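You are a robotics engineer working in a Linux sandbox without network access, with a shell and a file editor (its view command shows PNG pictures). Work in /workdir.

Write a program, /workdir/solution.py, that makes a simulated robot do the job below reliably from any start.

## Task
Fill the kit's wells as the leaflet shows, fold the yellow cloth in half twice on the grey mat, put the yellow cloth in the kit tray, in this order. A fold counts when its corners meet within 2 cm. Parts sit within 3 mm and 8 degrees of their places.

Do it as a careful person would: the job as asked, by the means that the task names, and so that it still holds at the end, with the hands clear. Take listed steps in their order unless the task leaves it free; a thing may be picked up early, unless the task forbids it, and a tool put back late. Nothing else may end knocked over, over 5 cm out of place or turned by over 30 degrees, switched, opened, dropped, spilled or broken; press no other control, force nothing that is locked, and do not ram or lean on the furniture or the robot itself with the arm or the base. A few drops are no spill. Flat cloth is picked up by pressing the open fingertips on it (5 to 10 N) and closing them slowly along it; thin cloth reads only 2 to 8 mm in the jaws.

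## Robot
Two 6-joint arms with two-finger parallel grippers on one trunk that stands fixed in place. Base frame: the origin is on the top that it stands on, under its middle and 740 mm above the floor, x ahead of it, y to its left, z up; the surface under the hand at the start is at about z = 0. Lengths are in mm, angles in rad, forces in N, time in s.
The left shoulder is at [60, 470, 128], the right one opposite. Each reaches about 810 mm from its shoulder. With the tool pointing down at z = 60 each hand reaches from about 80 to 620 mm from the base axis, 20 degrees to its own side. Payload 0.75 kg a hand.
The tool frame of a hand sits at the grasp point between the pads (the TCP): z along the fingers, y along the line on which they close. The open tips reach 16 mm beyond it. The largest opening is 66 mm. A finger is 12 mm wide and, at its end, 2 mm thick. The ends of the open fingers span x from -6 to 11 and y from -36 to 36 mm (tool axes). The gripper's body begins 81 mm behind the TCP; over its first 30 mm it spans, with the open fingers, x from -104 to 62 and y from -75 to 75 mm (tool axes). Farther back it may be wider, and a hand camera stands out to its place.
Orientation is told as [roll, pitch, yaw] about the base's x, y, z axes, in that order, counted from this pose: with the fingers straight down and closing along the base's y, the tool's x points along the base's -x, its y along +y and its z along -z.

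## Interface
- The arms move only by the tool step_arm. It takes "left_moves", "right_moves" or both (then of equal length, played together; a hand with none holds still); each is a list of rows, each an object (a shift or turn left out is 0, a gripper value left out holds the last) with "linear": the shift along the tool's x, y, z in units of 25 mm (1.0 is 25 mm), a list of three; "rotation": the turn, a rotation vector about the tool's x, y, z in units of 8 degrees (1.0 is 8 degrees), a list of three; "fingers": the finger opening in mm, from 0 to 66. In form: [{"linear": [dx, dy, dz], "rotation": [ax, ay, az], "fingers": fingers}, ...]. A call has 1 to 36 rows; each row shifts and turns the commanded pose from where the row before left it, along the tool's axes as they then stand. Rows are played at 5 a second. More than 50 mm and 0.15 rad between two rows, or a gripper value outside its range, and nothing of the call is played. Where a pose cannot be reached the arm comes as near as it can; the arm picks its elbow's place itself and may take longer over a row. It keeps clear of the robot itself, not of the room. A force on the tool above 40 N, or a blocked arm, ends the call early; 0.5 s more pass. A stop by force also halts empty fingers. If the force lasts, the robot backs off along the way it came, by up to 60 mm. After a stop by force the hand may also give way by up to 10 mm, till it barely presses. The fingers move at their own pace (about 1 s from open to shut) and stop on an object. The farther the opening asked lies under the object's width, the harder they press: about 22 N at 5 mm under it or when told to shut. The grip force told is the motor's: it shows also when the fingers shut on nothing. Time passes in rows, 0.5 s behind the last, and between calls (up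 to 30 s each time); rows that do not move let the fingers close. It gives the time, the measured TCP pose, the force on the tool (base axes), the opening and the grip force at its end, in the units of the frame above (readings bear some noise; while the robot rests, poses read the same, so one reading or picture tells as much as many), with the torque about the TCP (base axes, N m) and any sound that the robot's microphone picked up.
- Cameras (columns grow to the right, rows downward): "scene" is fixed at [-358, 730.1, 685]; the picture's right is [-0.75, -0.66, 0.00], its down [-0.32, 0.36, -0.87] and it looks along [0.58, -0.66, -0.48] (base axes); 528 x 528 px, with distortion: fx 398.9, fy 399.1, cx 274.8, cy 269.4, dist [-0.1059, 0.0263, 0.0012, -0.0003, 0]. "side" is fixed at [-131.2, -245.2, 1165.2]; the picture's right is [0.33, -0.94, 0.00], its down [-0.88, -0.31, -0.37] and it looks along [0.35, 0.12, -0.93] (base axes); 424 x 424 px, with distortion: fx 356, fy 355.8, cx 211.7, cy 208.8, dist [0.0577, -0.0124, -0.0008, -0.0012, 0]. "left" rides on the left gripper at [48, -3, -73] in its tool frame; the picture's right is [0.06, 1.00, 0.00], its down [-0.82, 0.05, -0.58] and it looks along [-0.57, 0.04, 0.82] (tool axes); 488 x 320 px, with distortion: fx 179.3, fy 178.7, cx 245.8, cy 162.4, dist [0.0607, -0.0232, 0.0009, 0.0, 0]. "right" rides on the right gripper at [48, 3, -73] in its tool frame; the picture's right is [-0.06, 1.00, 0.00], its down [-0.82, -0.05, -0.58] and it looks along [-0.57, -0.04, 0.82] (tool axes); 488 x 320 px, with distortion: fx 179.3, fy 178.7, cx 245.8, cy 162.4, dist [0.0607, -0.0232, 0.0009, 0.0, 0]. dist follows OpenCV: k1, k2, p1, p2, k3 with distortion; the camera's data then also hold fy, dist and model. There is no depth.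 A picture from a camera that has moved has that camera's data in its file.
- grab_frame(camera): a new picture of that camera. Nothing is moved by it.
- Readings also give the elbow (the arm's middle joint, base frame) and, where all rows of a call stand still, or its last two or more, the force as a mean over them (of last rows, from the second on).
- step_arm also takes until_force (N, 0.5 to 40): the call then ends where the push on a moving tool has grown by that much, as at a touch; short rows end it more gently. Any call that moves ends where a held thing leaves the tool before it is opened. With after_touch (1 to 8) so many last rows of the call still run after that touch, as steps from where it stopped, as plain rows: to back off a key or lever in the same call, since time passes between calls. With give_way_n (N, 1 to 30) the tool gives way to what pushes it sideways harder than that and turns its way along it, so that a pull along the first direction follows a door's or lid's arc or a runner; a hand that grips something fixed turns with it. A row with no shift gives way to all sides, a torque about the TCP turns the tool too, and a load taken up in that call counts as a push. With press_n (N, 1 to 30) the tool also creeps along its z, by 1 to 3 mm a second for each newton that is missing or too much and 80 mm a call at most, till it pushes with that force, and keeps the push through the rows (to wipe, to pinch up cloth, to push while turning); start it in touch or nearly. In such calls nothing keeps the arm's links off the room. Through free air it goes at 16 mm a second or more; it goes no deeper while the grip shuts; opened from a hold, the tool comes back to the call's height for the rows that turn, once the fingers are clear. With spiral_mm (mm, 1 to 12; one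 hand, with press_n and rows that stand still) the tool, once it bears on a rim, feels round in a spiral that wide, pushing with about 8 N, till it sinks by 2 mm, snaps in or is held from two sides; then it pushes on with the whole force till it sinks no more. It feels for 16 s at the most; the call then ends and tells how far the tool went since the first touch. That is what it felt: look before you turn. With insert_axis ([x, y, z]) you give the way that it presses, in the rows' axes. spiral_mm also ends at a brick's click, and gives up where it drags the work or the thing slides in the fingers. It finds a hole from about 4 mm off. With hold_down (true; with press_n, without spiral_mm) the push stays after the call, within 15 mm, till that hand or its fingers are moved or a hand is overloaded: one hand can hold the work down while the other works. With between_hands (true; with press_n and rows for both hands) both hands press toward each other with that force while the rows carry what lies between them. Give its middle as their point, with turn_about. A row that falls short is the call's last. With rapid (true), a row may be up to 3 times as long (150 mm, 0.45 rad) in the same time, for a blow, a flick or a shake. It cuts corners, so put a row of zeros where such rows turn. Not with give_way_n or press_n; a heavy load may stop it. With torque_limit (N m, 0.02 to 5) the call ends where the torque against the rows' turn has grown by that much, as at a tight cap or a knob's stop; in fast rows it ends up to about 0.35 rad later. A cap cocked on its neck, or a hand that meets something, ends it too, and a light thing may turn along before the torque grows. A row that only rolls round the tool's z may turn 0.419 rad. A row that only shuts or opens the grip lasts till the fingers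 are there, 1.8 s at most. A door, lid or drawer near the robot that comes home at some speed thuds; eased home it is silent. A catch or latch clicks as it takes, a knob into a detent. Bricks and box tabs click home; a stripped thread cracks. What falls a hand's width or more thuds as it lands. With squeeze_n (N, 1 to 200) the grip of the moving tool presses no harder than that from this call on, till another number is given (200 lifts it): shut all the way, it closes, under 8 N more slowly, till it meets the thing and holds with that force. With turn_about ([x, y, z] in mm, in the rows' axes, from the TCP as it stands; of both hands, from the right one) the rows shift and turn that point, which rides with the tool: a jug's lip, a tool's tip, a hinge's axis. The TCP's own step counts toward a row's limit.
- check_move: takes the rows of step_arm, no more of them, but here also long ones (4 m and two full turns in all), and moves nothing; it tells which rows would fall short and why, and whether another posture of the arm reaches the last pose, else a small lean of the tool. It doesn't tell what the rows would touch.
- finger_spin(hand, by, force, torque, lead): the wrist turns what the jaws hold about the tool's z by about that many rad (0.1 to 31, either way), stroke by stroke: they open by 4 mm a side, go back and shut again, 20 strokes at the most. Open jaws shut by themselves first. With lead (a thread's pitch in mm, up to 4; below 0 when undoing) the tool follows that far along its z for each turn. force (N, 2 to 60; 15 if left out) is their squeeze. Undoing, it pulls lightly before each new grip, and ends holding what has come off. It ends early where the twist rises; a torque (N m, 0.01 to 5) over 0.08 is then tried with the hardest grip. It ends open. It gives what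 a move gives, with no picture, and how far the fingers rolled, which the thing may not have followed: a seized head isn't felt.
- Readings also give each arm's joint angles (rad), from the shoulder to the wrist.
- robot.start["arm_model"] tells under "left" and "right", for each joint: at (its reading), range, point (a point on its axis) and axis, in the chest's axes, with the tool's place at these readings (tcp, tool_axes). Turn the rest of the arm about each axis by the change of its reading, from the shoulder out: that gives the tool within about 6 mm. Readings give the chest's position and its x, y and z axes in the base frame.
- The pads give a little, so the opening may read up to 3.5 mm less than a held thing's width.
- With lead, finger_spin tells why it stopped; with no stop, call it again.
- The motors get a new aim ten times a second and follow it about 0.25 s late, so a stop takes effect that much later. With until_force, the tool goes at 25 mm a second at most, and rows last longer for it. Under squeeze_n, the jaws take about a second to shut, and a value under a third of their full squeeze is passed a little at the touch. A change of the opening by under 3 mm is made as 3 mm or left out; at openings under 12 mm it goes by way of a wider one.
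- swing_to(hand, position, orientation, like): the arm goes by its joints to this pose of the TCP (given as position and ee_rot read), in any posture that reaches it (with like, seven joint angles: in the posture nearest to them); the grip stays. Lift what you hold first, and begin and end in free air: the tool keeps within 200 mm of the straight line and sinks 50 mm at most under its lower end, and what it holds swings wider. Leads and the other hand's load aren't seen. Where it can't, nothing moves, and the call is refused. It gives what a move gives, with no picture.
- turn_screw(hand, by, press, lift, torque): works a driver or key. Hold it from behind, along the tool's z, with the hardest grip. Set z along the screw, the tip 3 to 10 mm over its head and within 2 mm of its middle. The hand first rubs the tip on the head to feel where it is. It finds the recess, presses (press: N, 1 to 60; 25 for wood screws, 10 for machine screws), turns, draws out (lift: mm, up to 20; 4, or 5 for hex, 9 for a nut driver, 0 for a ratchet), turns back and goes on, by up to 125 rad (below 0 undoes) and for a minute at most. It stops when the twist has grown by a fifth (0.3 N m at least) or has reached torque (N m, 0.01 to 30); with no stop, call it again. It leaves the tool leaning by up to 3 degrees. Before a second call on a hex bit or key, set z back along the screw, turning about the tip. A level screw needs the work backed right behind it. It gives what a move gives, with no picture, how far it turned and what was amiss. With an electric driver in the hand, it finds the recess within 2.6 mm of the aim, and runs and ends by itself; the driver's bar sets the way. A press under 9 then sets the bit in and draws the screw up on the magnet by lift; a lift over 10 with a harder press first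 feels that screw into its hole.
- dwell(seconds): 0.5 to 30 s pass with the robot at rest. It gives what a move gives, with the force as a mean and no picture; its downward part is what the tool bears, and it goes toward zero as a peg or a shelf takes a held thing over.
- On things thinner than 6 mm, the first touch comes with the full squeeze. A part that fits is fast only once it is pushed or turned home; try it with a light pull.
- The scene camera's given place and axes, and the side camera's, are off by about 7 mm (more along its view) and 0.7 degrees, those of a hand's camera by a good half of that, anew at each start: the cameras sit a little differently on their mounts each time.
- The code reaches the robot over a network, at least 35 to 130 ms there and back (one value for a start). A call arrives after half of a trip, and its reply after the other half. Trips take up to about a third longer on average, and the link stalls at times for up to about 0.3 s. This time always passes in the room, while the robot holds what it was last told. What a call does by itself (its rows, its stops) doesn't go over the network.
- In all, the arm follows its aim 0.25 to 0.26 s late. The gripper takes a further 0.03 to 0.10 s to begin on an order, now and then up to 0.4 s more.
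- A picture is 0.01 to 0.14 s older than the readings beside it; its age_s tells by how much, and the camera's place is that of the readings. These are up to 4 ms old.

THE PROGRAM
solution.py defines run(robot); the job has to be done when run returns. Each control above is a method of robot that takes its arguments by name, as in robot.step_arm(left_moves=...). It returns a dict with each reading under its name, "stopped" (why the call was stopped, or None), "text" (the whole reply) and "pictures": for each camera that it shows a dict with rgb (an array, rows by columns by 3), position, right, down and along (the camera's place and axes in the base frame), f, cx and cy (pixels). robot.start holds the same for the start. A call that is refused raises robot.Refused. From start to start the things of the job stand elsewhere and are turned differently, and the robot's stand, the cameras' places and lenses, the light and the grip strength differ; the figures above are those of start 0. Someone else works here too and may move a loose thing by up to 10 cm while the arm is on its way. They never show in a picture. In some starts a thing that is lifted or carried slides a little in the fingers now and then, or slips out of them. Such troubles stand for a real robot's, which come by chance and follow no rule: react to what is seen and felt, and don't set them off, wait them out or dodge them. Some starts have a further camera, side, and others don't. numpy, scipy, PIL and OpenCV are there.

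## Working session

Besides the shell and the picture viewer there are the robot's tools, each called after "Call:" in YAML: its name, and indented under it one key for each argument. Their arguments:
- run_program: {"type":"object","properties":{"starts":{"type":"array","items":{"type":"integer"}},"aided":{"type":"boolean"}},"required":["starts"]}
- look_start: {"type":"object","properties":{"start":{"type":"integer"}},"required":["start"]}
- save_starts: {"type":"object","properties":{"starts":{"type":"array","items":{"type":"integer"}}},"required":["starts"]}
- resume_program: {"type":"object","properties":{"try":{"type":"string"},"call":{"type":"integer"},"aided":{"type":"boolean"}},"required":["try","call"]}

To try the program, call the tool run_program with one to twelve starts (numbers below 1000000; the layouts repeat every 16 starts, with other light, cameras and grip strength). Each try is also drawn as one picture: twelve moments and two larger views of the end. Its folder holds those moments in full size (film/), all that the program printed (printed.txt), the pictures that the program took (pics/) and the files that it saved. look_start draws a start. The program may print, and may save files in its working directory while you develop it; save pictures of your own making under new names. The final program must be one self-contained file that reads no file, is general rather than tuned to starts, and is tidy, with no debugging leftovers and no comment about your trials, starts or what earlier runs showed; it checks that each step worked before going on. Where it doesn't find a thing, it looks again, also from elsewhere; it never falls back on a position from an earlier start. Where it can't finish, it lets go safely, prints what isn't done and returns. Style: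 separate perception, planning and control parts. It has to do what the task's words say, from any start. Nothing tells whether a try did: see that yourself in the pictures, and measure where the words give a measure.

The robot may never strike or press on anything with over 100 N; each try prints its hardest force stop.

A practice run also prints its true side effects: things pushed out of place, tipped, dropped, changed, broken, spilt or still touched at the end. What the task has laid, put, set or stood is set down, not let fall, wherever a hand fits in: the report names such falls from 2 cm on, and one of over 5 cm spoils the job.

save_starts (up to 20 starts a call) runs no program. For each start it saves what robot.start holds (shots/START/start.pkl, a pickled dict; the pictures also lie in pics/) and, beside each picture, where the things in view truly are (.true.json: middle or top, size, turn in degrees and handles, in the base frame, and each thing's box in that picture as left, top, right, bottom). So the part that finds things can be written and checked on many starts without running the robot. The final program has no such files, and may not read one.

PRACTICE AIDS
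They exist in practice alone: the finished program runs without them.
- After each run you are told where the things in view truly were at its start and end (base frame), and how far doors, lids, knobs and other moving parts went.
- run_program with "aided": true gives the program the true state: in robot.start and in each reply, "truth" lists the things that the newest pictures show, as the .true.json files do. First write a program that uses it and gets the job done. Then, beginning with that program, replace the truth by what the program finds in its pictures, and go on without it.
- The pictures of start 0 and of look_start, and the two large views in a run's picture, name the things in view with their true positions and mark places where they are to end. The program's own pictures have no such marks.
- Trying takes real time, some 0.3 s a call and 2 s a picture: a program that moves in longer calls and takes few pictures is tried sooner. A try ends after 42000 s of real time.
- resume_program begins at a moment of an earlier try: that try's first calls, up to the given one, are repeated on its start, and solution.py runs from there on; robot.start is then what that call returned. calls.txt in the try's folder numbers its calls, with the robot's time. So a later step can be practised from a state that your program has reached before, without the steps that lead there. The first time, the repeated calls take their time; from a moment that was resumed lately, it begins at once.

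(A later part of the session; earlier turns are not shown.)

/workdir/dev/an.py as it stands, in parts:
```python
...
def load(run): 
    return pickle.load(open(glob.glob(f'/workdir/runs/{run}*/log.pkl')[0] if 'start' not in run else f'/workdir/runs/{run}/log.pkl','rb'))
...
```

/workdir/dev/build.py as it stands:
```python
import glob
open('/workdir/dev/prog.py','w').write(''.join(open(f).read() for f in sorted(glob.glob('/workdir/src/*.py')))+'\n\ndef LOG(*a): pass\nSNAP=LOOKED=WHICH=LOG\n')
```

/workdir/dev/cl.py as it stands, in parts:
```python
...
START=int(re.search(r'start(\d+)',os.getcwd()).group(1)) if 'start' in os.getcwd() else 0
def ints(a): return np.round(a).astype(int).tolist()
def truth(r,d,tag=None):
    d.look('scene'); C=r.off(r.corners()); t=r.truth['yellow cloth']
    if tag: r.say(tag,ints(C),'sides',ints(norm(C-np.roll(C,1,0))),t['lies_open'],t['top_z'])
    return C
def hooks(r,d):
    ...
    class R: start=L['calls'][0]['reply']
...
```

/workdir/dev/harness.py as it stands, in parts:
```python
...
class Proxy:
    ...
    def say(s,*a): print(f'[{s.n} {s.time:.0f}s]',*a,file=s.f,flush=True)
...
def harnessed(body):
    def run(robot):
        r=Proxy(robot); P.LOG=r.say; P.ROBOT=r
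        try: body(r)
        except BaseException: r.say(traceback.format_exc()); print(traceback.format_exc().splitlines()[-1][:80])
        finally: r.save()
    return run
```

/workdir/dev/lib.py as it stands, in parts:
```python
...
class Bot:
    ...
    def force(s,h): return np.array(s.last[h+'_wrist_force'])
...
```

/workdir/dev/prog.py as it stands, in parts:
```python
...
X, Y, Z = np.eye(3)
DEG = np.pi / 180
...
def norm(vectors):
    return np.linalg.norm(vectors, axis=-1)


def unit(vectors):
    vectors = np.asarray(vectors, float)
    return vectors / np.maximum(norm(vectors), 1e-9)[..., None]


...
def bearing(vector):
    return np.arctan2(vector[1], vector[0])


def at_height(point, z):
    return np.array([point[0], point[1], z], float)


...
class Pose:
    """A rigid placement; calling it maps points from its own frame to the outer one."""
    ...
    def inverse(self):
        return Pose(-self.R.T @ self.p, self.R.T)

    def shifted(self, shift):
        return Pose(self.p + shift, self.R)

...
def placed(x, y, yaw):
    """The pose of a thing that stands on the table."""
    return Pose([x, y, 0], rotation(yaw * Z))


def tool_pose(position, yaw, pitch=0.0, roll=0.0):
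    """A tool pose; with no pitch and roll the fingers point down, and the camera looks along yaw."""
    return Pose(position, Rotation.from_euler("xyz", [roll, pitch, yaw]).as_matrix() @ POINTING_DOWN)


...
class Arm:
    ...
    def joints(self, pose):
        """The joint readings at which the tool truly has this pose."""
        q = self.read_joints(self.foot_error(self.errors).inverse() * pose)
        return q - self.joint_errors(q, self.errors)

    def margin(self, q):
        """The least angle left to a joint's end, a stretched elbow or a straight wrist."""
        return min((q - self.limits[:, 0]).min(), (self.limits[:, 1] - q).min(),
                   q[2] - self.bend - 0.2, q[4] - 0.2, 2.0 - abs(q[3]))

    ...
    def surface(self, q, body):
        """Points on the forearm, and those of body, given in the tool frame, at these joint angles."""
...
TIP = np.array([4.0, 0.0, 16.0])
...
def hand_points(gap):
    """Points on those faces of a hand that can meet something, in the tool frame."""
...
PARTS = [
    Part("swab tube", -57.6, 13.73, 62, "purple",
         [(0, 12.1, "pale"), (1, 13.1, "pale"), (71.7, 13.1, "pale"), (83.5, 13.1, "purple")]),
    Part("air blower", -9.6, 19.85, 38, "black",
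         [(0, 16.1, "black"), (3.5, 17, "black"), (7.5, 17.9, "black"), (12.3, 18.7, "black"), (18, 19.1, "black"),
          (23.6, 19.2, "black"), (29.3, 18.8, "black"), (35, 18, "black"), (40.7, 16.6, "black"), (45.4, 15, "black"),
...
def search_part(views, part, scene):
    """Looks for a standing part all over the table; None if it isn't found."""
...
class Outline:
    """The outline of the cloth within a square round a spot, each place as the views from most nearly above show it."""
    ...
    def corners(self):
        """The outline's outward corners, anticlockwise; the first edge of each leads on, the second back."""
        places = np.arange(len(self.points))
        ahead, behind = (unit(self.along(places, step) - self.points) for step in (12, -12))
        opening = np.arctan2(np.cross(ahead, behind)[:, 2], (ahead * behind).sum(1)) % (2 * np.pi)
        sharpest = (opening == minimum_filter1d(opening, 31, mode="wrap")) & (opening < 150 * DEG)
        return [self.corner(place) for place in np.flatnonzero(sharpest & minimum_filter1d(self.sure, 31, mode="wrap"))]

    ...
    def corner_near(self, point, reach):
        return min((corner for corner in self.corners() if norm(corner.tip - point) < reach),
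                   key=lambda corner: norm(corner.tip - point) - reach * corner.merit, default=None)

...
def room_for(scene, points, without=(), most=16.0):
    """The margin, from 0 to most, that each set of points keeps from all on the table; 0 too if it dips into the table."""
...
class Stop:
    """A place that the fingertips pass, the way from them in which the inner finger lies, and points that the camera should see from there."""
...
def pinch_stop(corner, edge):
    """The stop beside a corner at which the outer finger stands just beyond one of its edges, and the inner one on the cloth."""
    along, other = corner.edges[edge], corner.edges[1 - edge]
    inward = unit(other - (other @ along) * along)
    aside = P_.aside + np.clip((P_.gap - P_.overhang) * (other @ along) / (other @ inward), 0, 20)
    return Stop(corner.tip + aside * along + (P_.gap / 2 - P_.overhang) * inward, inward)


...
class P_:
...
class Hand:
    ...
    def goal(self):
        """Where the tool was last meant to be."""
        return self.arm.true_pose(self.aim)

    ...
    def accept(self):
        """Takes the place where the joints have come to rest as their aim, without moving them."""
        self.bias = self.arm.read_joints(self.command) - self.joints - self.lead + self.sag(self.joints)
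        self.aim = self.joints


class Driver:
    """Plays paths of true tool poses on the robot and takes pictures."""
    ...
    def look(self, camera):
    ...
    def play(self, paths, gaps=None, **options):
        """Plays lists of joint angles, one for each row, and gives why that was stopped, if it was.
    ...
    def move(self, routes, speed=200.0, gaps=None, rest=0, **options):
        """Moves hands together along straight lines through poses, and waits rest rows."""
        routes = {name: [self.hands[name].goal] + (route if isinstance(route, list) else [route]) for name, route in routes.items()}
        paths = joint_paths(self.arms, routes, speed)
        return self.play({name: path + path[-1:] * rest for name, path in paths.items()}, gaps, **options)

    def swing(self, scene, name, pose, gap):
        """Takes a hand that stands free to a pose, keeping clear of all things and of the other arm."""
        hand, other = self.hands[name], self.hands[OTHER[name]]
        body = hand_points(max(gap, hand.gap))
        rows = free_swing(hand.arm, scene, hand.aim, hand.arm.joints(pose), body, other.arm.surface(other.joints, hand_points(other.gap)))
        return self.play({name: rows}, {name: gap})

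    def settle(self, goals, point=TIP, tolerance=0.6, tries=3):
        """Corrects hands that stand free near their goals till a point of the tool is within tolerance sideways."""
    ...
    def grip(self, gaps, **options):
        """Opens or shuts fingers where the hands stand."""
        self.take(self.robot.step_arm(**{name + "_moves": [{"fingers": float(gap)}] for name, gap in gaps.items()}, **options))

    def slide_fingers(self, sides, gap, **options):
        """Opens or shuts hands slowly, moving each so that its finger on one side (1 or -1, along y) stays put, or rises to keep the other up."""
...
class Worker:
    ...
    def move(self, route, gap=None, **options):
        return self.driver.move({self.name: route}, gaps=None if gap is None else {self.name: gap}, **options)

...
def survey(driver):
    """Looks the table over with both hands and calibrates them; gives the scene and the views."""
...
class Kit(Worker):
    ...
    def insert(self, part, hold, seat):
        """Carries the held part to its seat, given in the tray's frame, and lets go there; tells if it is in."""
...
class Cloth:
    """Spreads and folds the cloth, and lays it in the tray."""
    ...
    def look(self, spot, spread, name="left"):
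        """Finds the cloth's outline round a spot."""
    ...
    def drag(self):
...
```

View /tmp/s.png

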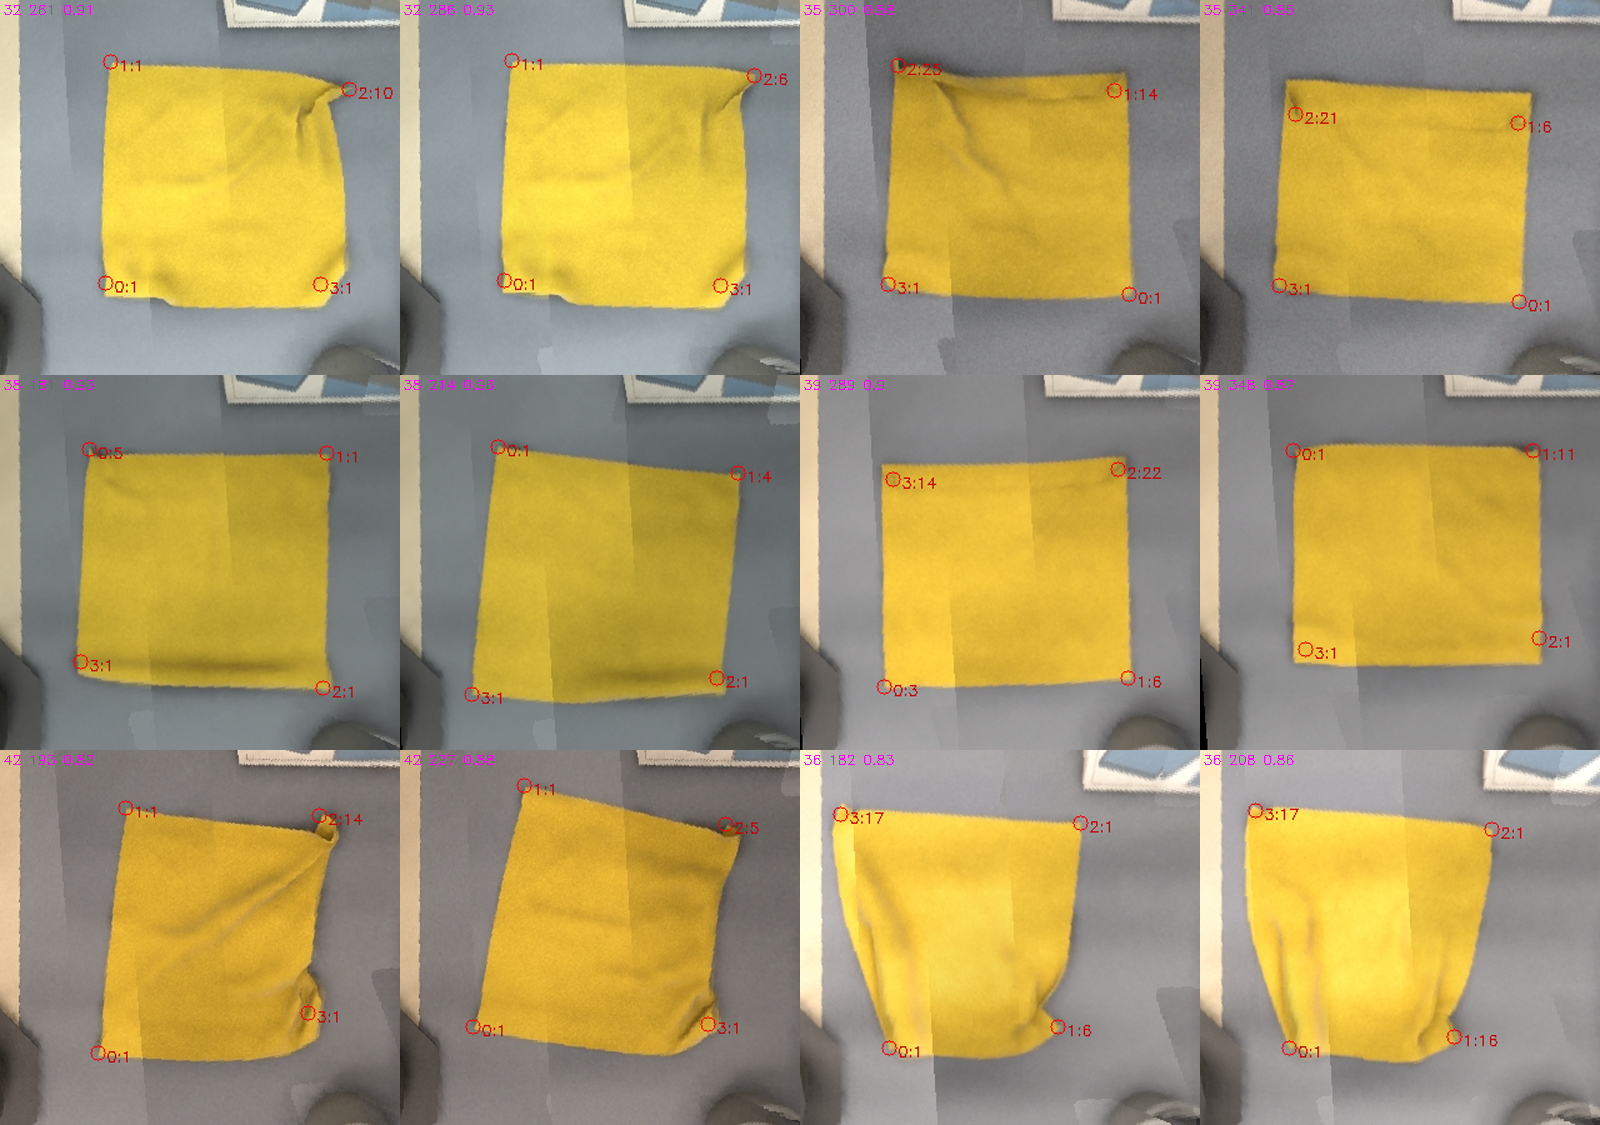

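```bash
cd /workdir; cat src/10_geometry.py | sed -n 1,242p
```

```text
"""Fill the cleaning kit's wells, fold the yellow cloth twice and lay it in the kit tray.

The file has five parts: geometry and the known shapes, perception, planning, control, and the job
that ties them together.  Lengths are in mm, angles in rad unless a name says otherwise.
"""
import copy
import itertools
from dataclasses import dataclass, field

import cv2
import numpy as np
from scipy.ndimage import gaussian_filter1d, map_coordinates, minimum_filter1d
from scipy.spatial import cKDTree
from scipy.spatial.transform import Rotation

# ======================================================================================
# Geometry and known shapes
# ======================================================================================

X, Y, Z = np.eye(3)
DEG = np.pi / 180
POINTING_DOWN = np.diag([-1.0, 1.0, -1.0])


class Unfinished(Exception):
    """A step of the job could not be done."""


def rotation(vector):
    return cv2.Rodrigues(np.asarray(vector, float))[0]


def rotation_vector(matrix):
    return Rotation.from_matrix(matrix).as_rotvec()


def norm(vectors):
    return np.linalg.norm(vectors, axis=-1)


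def unit(vectors):
    vectors = np.asarray(vectors, float)
    return vectors / np.maximum(norm(vectors), 1e-9)[..., None]


def wrap(angle):
    return (angle + np.pi) % (2 * np.pi) - np.pi


def heading(angle):
    """Level unit vectors at these angles from the x axis."""
    return np.stack([np.cos(angle), np.sin(angle), np.zeros_like(angle, float)], -1)


def bearing(vector):
    return np.arctan2(vector[1], vector[0])


def at_height(point, z):
    return np.array([point[0], point[1], z], float)


def grid(*axes):
    return np.array(list(itertools.product(*axes)), float)


class Pose:
    """A rigid placement; calling it maps points from its own frame to the outer one."""

    def __init__(self, p=(0, 0, 0), R=np.eye(3)):
        self.p, self.R = np.array(p, float), np.array(R, float)

    def __call__(self, points):
        return np.asarray(points, float) @ self.R.T + self.p

    def __mul__(self, other):
        return Pose(self(other.p), self.R @ other.R)

    def inverse(self):
        return Pose(-self.R.T @ self.p, self.R.T)

    def shifted(self, shift):
        return Pose(self.p + shift, self.R)

    def nudged(self, twist):
        """Shifted by twist[:3] and turned about its own origin by twist[3:]."""
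        return Pose(self.p + twist[:3], rotation(twist[3:]) @ self.R)

    @property
    def yaw(self):
        return bearing(self.R[:, 0])

    @property
    def facing(self):
        """The yaw of a tool pose: the way that the hand's camera looks."""
        return wrap(bearing(self.R[:, 1]) - np.pi / 2)


def placed(x, y, yaw):
    """The pose of a thing that stands on the table."""
    return Pose([x, y, 0], rotation(yaw * Z))


def tool_pose(position, yaw, pitch=0.0, roll=0.0):
    """A tool pose; with no pitch and roll the fingers point down, and the camera looks along yaw."""
    return Pose(position, Rotation.from_euler("xyz", [roll, pitch, yaw]).as_matrix() @ POINTING_DOWN)


def robust_fit(residuals, start, prior, spread, scale, rounds=5):
    """Gauss-Newton fit that plays down residuals beyond scale; prior and spread hold each unknown."""
    x = np.array(start, float)
    for _ in range(rounds):
        r = residuals(x)
        jacobian = np.array([residuals(x + step) - r for step in np.diag(spread * 1e-3)]).T * 1e3
        weight = 1 / (scale ** 2 + r ** 2) / 4
        hessian = jacobian.T @ (jacobian * weight[:, None]) + np.eye(len(x))
        x = x - spread * np.linalg.solve(hessian, jacobian.T @ (weight * r) + (x - prior) / spread)
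    return x


class Arm:
    """Kinematics of one arm, and the errors by which its true pose differs from the one read.

    The errors are six joint offsets, two bends under the arm's weight, the shift and tilt of its
    foot and the shift and turn of the hand's camera.
    """

    ERROR_SPREAD = np.r_[np.array([1.5, 1, 1, 3, 2, 3, 0.5, 0.5]) * DEG, 3, 3, 2, 0.2 * DEG, 0.2 * DEG,
                         4, 4, 4, np.full(3, 0.4 * DEG)]

    def __init__(self, model, chest):
        joints = [0, 1, 3, 4, 5, 6]
        shoulder, elbow, wrist = np.array(model["point"])[[1, 3, 5]]
        self.shoulder = shoulder + chest
        self.upper, self.fore = norm(elbow - shoulder), norm(wrist - elbow)
        self.hand = norm(model["tcp"] - wrist)
        outward = np.cross(model["axis"][1], Z)
        self.bend = np.arctan2((elbow - shoulder) @ outward, (elbow - shoulder)[2]) - model["at"][1]
        self.limits = np.array(model["range"])[joints]
        self.errors = np.zeros(len(self.ERROR_SPREAD))
        self.mount = None

    def elbow_and_wrist(self, q):
        outward = heading(q[0])
        upper, fore = q[1] + self.bend, q[1] + q[2]
        elbow = self.shoulder + self.upper * (np.sin(upper) * outward + np.cos(upper) * Z)
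        return elbow, elbow + self.fore * (np.sin(fore) * outward + np.cos(fore) * Z)

    def read_pose(self, q):
        """The tool pose that the robot tells at these joint angles."""
        R = (rotation(q[0] * Z) @ rotation((q[1] + q[2]) * Y)
             @ rotation(q[3] * Z) @ rotation(q[4] * Y) @ rotation(q[5] * Z))
        return Pose(self.elbow_and_wrist(q)[1] + self.hand * R[:, 2], R)

    def read_joints(self, pose):
        """Inverse of read_pose, elbow up and wrist bent down; the arm is stretched if too short."""
        wrist = pose.p - self.hand * pose.R[:, 2] - self.shoulder
        reach = norm(wrist)
        cosines = np.array([self.upper ** 2 + reach ** 2 - self.fore ** 2, self.fore ** 2 + reach ** 2 - self.upper ** 2])
        raised, lowered = np.arccos(np.clip(cosines / (2 * reach * np.array([self.upper, self.fore])), -1, 1))
        waist, slope = bearing(wrist), np.arccos(wrist[2] / reach)
        shoulder, fore = slope - raised - self.bend, slope + lowered
        W = (rotation(waist * Z) @ rotation(fore * Y)).T @ pose.R
        return np.array([waist, shoulder, fore - shoulder, np.arctan2(W[1, 2], W[0, 2]),
                         np.arccos(np.clip(W[2, 2], -1, 1)), np.arctan2(W[2, 1], -W[2, 0])])

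    def levers(self, q):
        """How far the arm's weight hangs out from the shoulder and from the elbow, about 0 to 1."""
        fore = np.sin(q[1] + q[2])
        return np.array([0.6 * np.sin(q[1] + self.bend) + 0.4 * fore, fore])

    def joint_errors(self, q, errors):
        return errors[:6] + np.r_[0, errors[6:8] * (self.levers(q) - [0.5, 0.9]), 0, 0, 0]

    def foot_error(self, errors):
        tilt = rotation([errors[11], errors[12], 0])
        return Pose(errors[8:11] + self.shoulder - tilt @ self.shoulder, tilt)

    def true_pose(self, q, errors=None):
        errors = self.errors if errors is None else errors
        return self.foot_error(errors) * self.read_pose(q + self.joint_errors(q, errors))

    def true_mount(self, errors=None):
        """The hand camera's pose in the tool frame."""
        return self.mount.nudged((self.errors if errors is None else errors)[13:])

    def joints(self, pose):
        """The joint readings at which the tool truly has this pose."""
        q = self.read_joints(self.foot_error(self.errors).inverse() * pose)
        return q - self.joint_errors(q, self.errors)

    def margin(self, q):
        """The least angle left to a joint's end, a stretched elbow or a straight wrist."""
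        return min((q - self.limits[:, 0]).min(), (self.limits[:, 1] - q).min(),
                   q[2] - self.bend - 0.2, q[4] - 0.2, 2.0 - abs(q[3]))

    def within_reach(self, q):
        return np.clip(q, np.maximum(self.limits[:, 0] + 0.02, [-9, -9, self.bend + 0.1, -9, -9, -9]), self.limits[:, 1] - 0.02)

    def surface(self, q, body):
        """Points on the forearm, and those of body, given in the tool frame, at these joint angles."""
        elbow, wrist = self.elbow_and_wrist(q)
        side = np.cross(Z, heading(q[0]))
        under = unit(np.cross(wrist - elbow, side))
        forearm = np.linspace(elbow, wrist, 14)[:, None] + 35 * np.array([side, -side, under, -under])
        return np.r_[self.true_pose(q)(body), forearm.reshape(-1, 3)]


# A finger's cross-sections in the tool frame: z, least x, greatest x, thickness beyond the opening.
FINGER_SECTIONS = [(16, -1, 9, 2), (-10, -10, 17, 12), (-40, -20, 34, 24), (-70, -20, 30, 24)]
# A finger as the hand's camera sees it: two convex pieces, with y counted from the opening.
FINGER_PIECES = np.array([[(9.3, 0, 16.3), (-1, 0, 16.3), (9.3, 2, 16.3), (15, 11, -10), (17.5, 17, -27), (-25, 5, -60), (0, 30, -55)],
                          [(17, 14, -20), (17.5, 17, -27), (20, 30, -36), (17, 60, -40), (-20, 110, -58), (-25, 5, -60), (0, 5, -20)]])
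TIP = np.array([4.0, 0.0, 16.0])
PAD = np.array([4.0, 0.0, 10.0])
FULL_GAP = 66.0

TRAY_RIM = np.array([133.4, 127.8, 30.4])
TRAY_FOOT = np.array([130.2, 126.1, 5.0])
TRAY_INSIDE = np.array([129.2, 123.5])
TRAY_FLOOR = 4.0
FOAM_FRONT, FOAM_TOP = 65.7, 28.5
WELLS_X = 100.5
MAT_HALF = np.array([310.0, 460.0, 0.0])
LEAFLET_HALF = np.array([96.5, 210.0, 0.0])
LEAFLET_HEIGHT = 265.0
CLOTH_SIDE = 300.0


def hand_points(gap):
    """Points on those faces of a hand that can meet something, in the tool frame."""
    sections = np.array(FINGER_SECTIONS[::-1], float)
    fingers = []
    for z in (16, 7, -2, -11, -21, -32, -44, -57):
        low, high, thick = (np.interp(z, sections[:, 0], column) for column in sections.T[1:])
        sides = gap / 2 + np.linspace(0, thick, 2 + int(thick / 13))
        fingers.append(grid(np.linspace(low, high, 2 + int((high - low) / 13)), np.r_[sides, -sides], [z]))
    wrist = [48 * heading(np.arange(12) * np.pi / 6) + z * Z for z in (-125, -160, -195, -230)]
    return np.concatenate(fingers + wrist + [grid(np.linspace(-22, 28, 5), np.linspace(-78, 78, 13), [-72]),
                                             grid([40, 52, 64], [-18, -6, 6, 18], [-68]),
                                             grid(np.linspace(-112, -36, 7), np.linspace(-33, 33, 6), [-85]),
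                                             grid([-112, 66], [-30, 0, 30], [-115, -145])])
```

```bash
cd /workdir; cat > solution.py <<'E'
import sys; sys.path.insert(0,'/workdir/dev')
from cl import *
PV=dict(A=(0,6,1,28,9),B=(5,6,1,28,9),C=(9,6,1,28,9),D=(15,6,1,28,9),E=(5,10,1,28,9),F=(5,6,0,28,7),G=(4,6,1,30,5),H=(5,6,1,36,9))
def pose_for(point,inner,side,pitch,out):
    yaw=bearing(side*inner)-np.pi/2
    return tool_pose(point,yaw,pitch,side*out)*Pose(-TIP)
def grounded(pose,gap,z): return pose.shifted((z-pose(hand_points(gap))[:,2].min())*Z)
def ok(arm,scene,pose,gap):
    q=arm.joints(pose); return arm.margin(q)>.08 and arm.margin(arm.joints(pose.shifted(90*Z)))>.05 and room_for(scene,arm.surface(q,hand_points(gap))[None])[0]>5
def close(d,name,side,press,k,film):
    h=d.hands[name]; push={"press_n":press,"insert_axis":(-Z@h.pose.R).tolist()}
    d.play({name:[h.aim]*3},**push); h.accept(); start,g0=h.goal,h.gap; y=side*start.R[:,1]; info=dict(z0=h.pose(TIP)[2],f0=h.force[2],roll=np.degrees(np.arcsin(side*h.pose.R[2,1])),p0=h.pose)
    at=lambda g: start.shifted((g0-g)/2*(k*y*[1,1,0]-max(y[2],0)*Z))
    if film: d.look(name)
    for end in ([19,14,9,0] if film else [0]):
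        for _ in range(4):
            n=2+int((h.gap-end)/4.5) if not film else 2+int((h.gap-end)/6); op=np.r_[np.linspace(h.gap,end,n)[1:],end]
            if not d.play({name:[h.arm.joints(at(g)) for g in op]},{name:op},**push): break
        if film and end: d.look(name)
    info.update(z1=h.pose(TIP)[2],f1=h.force[2],p1=h.pose); return info
def body(r):
    rng=np.random.default_rng(START)
    d=Driver(r); scene,views,miss=survey(d)
    tc=r.truth['kit tray']['centre']; r.off=scene.tray*placed(tc[0],tc[1],0).inverse()
    r.keep.update(arms=d.arms,scene=scene,off=r.off,bench=[]); hooks(r,d)
    for part in PARTS: scene.parts[part]=search_part(views,part,scene) or Pose(r.off(at_height(r.truth[part.name]['centre'],0)))
    c=Cloth(d,scene,views); name='left'; h=d.hands[name]; arm=h.arm
    def C(k): return r.off(r.corners())[k]
    def see(k):
        v=d.look(name); o=Outline([v],scene,C(k),80,1); cn=o.corner_near(at_height(C(k),0),45)
        return cn,o,len(r.calls)-1
    def good(k,cn): return cn and cn.merit>.45 and C(k)[2]<6 and norm((cn.tip-C(k))[:2])<8
    def hover(k):
        p=at_height(C(k),0); out=unit((p-r.off(at_height(r.truth['yellow cloth']['centre'],0)))*[1,1,0])
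        for yaw in bearing(out)+np.array([180,135,225,90,270,0])*DEG:
            pose=tool_pose(at_height(p,105),yaw)
            if ok(arm,scene,pose,28): d.swing(scene,name,pose,28); return True
    def wipe(k,cn):
        out=unit((C(k)-r.off(at_height(r.truth['yellow cloth']['centre'],0)))*[1,1,0]) if cn is None or cn.merit<.2 else -cn.inward
        for side in (1,-1):
            a,b=[grounded(pose_for(at_height(C(k),0)+s*out,-out,side,0,0),0,4.5) for s in (-28,50)]
            if ok(arm,scene,a,2) and ok(arm,scene,b,2):
                d.swing(scene,name,a.shifted(50*Z),0); d.move({name:a},speed=80); d.settle({name:a},tolerance=.5,tries=2); h.accept(); d.move({name:b},speed=60); z=h.pose(TIP)[2]
                d.move({name:b.shifted(70*Z-40*out)},gaps={name:28}); return z
    k=3; n=0; dragged=0; bad=set(); cn=None
    while r.time<400:
        if cn is None or not good(k,cn):
            cn=None
            if hover(k):
                cn,o,i0=see(k)
                for w in range(2):
                    if good(k,cn) or n==0 and k!=3 or cn is None or k in bad or C(k)[2]>30: break
                    before=C(k); m0=cn.merit; z=wipe(k,cn)
                    if z is None: break
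                    cn,o,i1=see(k); r.say('WIPE',k,ints(before),round(m0,2),'->',ints(C(k)),cn and round(cn.merit,2),round(z,1)); r.keep['bench'].append(dict(kind='wipe',i0=i0,i1=i1,k=k)); i0=i1
            if not good(k,cn):
                bad.add(k); cn=None; rest_=[j for j in range(4) if j not in bad and C(j)[2]<8]
                if rest_: k=rest_[0]
                else:
                    try: c.look(c.square.p,150); c.drag()
                    except Unfinished as e: r.say(e); break
                    d.look('scene'); bad=set(); k=3
                continue
        v=rng.choice(list('ABBCCDDEEFGH')); roll,press,mode,gap,over=PV[v]; rel=int(rng.choice([0,1,1,2,2,3]))
        opts=[]
        for edge,side,pitch in itertools.product((0,1),(1,-1),(0,-12,12,-24,24)):
            P_.gap,P_.overhang=gap,over
            st=pinch_stop(cn,edge) if v!='G' else Stop(cn.tip+(gap/2-over)*cn.inward,cn.inward)
            a=grounded(pose_for(st.point,st.inner,side,pitch*DEG,roll*DEG),gap,.1)
            g=st.point+gap/2*st.inner-10*st.inner
            land=grounded(pose_for(g,st.inner,side,pitch*DEG,35*DEG*(rel==2)),2,[12,4,6,4][rel])
            if ok(arm,scene,a,gap) and ok(arm,scene,land.shifted(-25*st.inner),14): opts.append((rng.random()-abs(pitch)/40-.3*abs(arm.joints(a)[5]-h.joints[5]),edge,side,pitch,st,a,land))
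        P_.gap,P_.overhang=28,9
        if not opts: bad.add(k); cn=None; k=(k+1)%4; continue
        _,edge,side,pitch,st,a,land=max(opts,key=lambda o:o[0])
        d.swing(scene,name,a.shifted(40*Z),gap); above={name:a.shifted(22*Z)}
        d.move(above,speed=120); d.settle(above,tolerance=2,tries=2); h.accept(); d.move({name:a.shifted(6*Z)},speed=50)
        i1=len(r.calls); before=C(k); info=close(d,name,side,press,mode,n<2); g1=h.gap; d.look(name); i2=len(r.calls)-1; mid=C(k); g2=0
        if g1>.7:
            d.move({name:[h.goal.shifted(30*Z-5*st.inner),land.shifted(15*Z),land]},speed=70); d.settle({name:land},tolerance=.6,tries=1); g2=h.gap; zl=h.pose(TIP)[2]; h.accept()
            if rel==0: d.slide_fingers({name:side},30)
            elif rel==3: d.slide_fingers({name:side},30); d.move({name:h.goal.shifted(-24*st.inner)},speed=50)
            else: d.grip({name:12}); d.move({name:h.goal.shifted(-26*st.inner)},speed=50)
        else: zl=0; d.slide_fingers({name:side},20)
        up=h.goal.shifted(30*Z); d.move({name:[up,a.shifted(85*Z)]},gaps={name:[h.gap]*3+[28]})
        old=cn; cn,o,i3=see(k); n+=1
        rec=dict(kind='pinch',v=v,rel=rel,k=k,edge=edge,side=side,pitch=pitch,g1=g1,g2=g2,i0=i0,i1=i1,i2=i2,i3=i3,zl=zl,before=before,mid=mid,after=C(k),inner=st.inner,m0=old.merit,m1=cn.merit if cn else 0,good=bool(good(k,cn)),tip=old.tip,film=n<3,**info); r.keep['bench'].append(rec); i0=i3
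        r.say('P',v,k,pitch,'roll %.1f z %.1f %.1f f %.0f %.0f'%(info['roll'],info['z0'],info['z1'],info['f0'],info['f1']),g1,g2,'R',rel,'%.1f'%zl,ints(C(k)),round(rec['m1'],2))
        if n==9 and not dragged:
            dragged=1
            for _ in range(2):
                try: c.look(c.square.p,150); c.drag()
                except Unfinished as e: r.say(e)
                d.look('scene')
                if r.truth['yellow cloth']['lies_open']>.55: break
            cn=None; bad=set(); k=int(rng.choice([0,2,3]))
run=harnessed(body)
E
python3 dev/build.py; python3 - <<'E'
import sys; sys.path.insert(0,'/workdir'); 
import solution as S
from prog import *
for side in (1,-1):
    p=S.pose_for(np.zeros(3),X,side,0,10*DEG); print(side,p(TIP+side*14*Y),p(TIP-side*14*Y),p.R[:,2])
E
python3 - <<'E'
import pickle
L=pickle.load(open('/workdir/runs/018_start32/log.pkl','rb')); print(L['calls'][-1]['truth']['yellow cloth'])
E
```

```text
1 [13.8  0.   2.4] [-13.8  -0.   -2.4] [ 0.2  0.  -1. ]
-1 [13.8  0.   2.4] [-13.8  -0.   -2.4] [ 0.2  0.  -1. ]Traceback (most recent call last):
  File "<stdin>", line 2, in <module>
ModuleNotFoundError: No module named 'prog'
```

```bash
cd /workdir; python3 - <<'E'
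import sys; sys.path.insert(0,'/workdir/dev')
import pickle
L=pickle.load(open('/workdir/runs/018_start32/log.pkl','rb')); print(L['calls'][-1]['truth']['yellow cloth'])
E
```

```text
{'name': 'yellow cloth', 'centre': [226.0, 163.0, 4.0], 'corners': [[365.0, 14.0, 4.0], [356.0, 294.0, 14.0], [97.0, 309.0, 12.0], [99.0, 23.0, 1.0]], 'top_z': 23.0, 'own_corners': [[103.0, 306.0, 1.0], [354.0, 288.0, 1.0], [365.0, 14.0, 4.0], [101.0, 37.0, 1.0]], 'lies_open': 0.89}
```

```bash
cd /workdir; python3 - <<'E'
s=open('solution.py').read()
a=s.index("    while r.time<400:\n"); b=s.index("run=harnessed")
loop=s[a+len("    while r.time<400:\n"):b]
loop=''.join('  '+l for l in loop.splitlines(True))
s=s[:a]+"    errs=0\n    while r.time<380 and errs<6:\n        try:\n"+loop+"        except Unfinished as e:\n          r.say('ERR',e); errs+=1; d.move({name:h.goal.shifted(80*Z)},gaps={name:28}); cn=None; k=(k+1)%4\n"+s[b:]
open('solution.py','w').write(s)
E
python3 -c "import ast;ast.parse(open('/workdir/solution.py').read())"; mkdir -p exps; cp solution.py exps/019_bench.py
```

```text
(no output)
```

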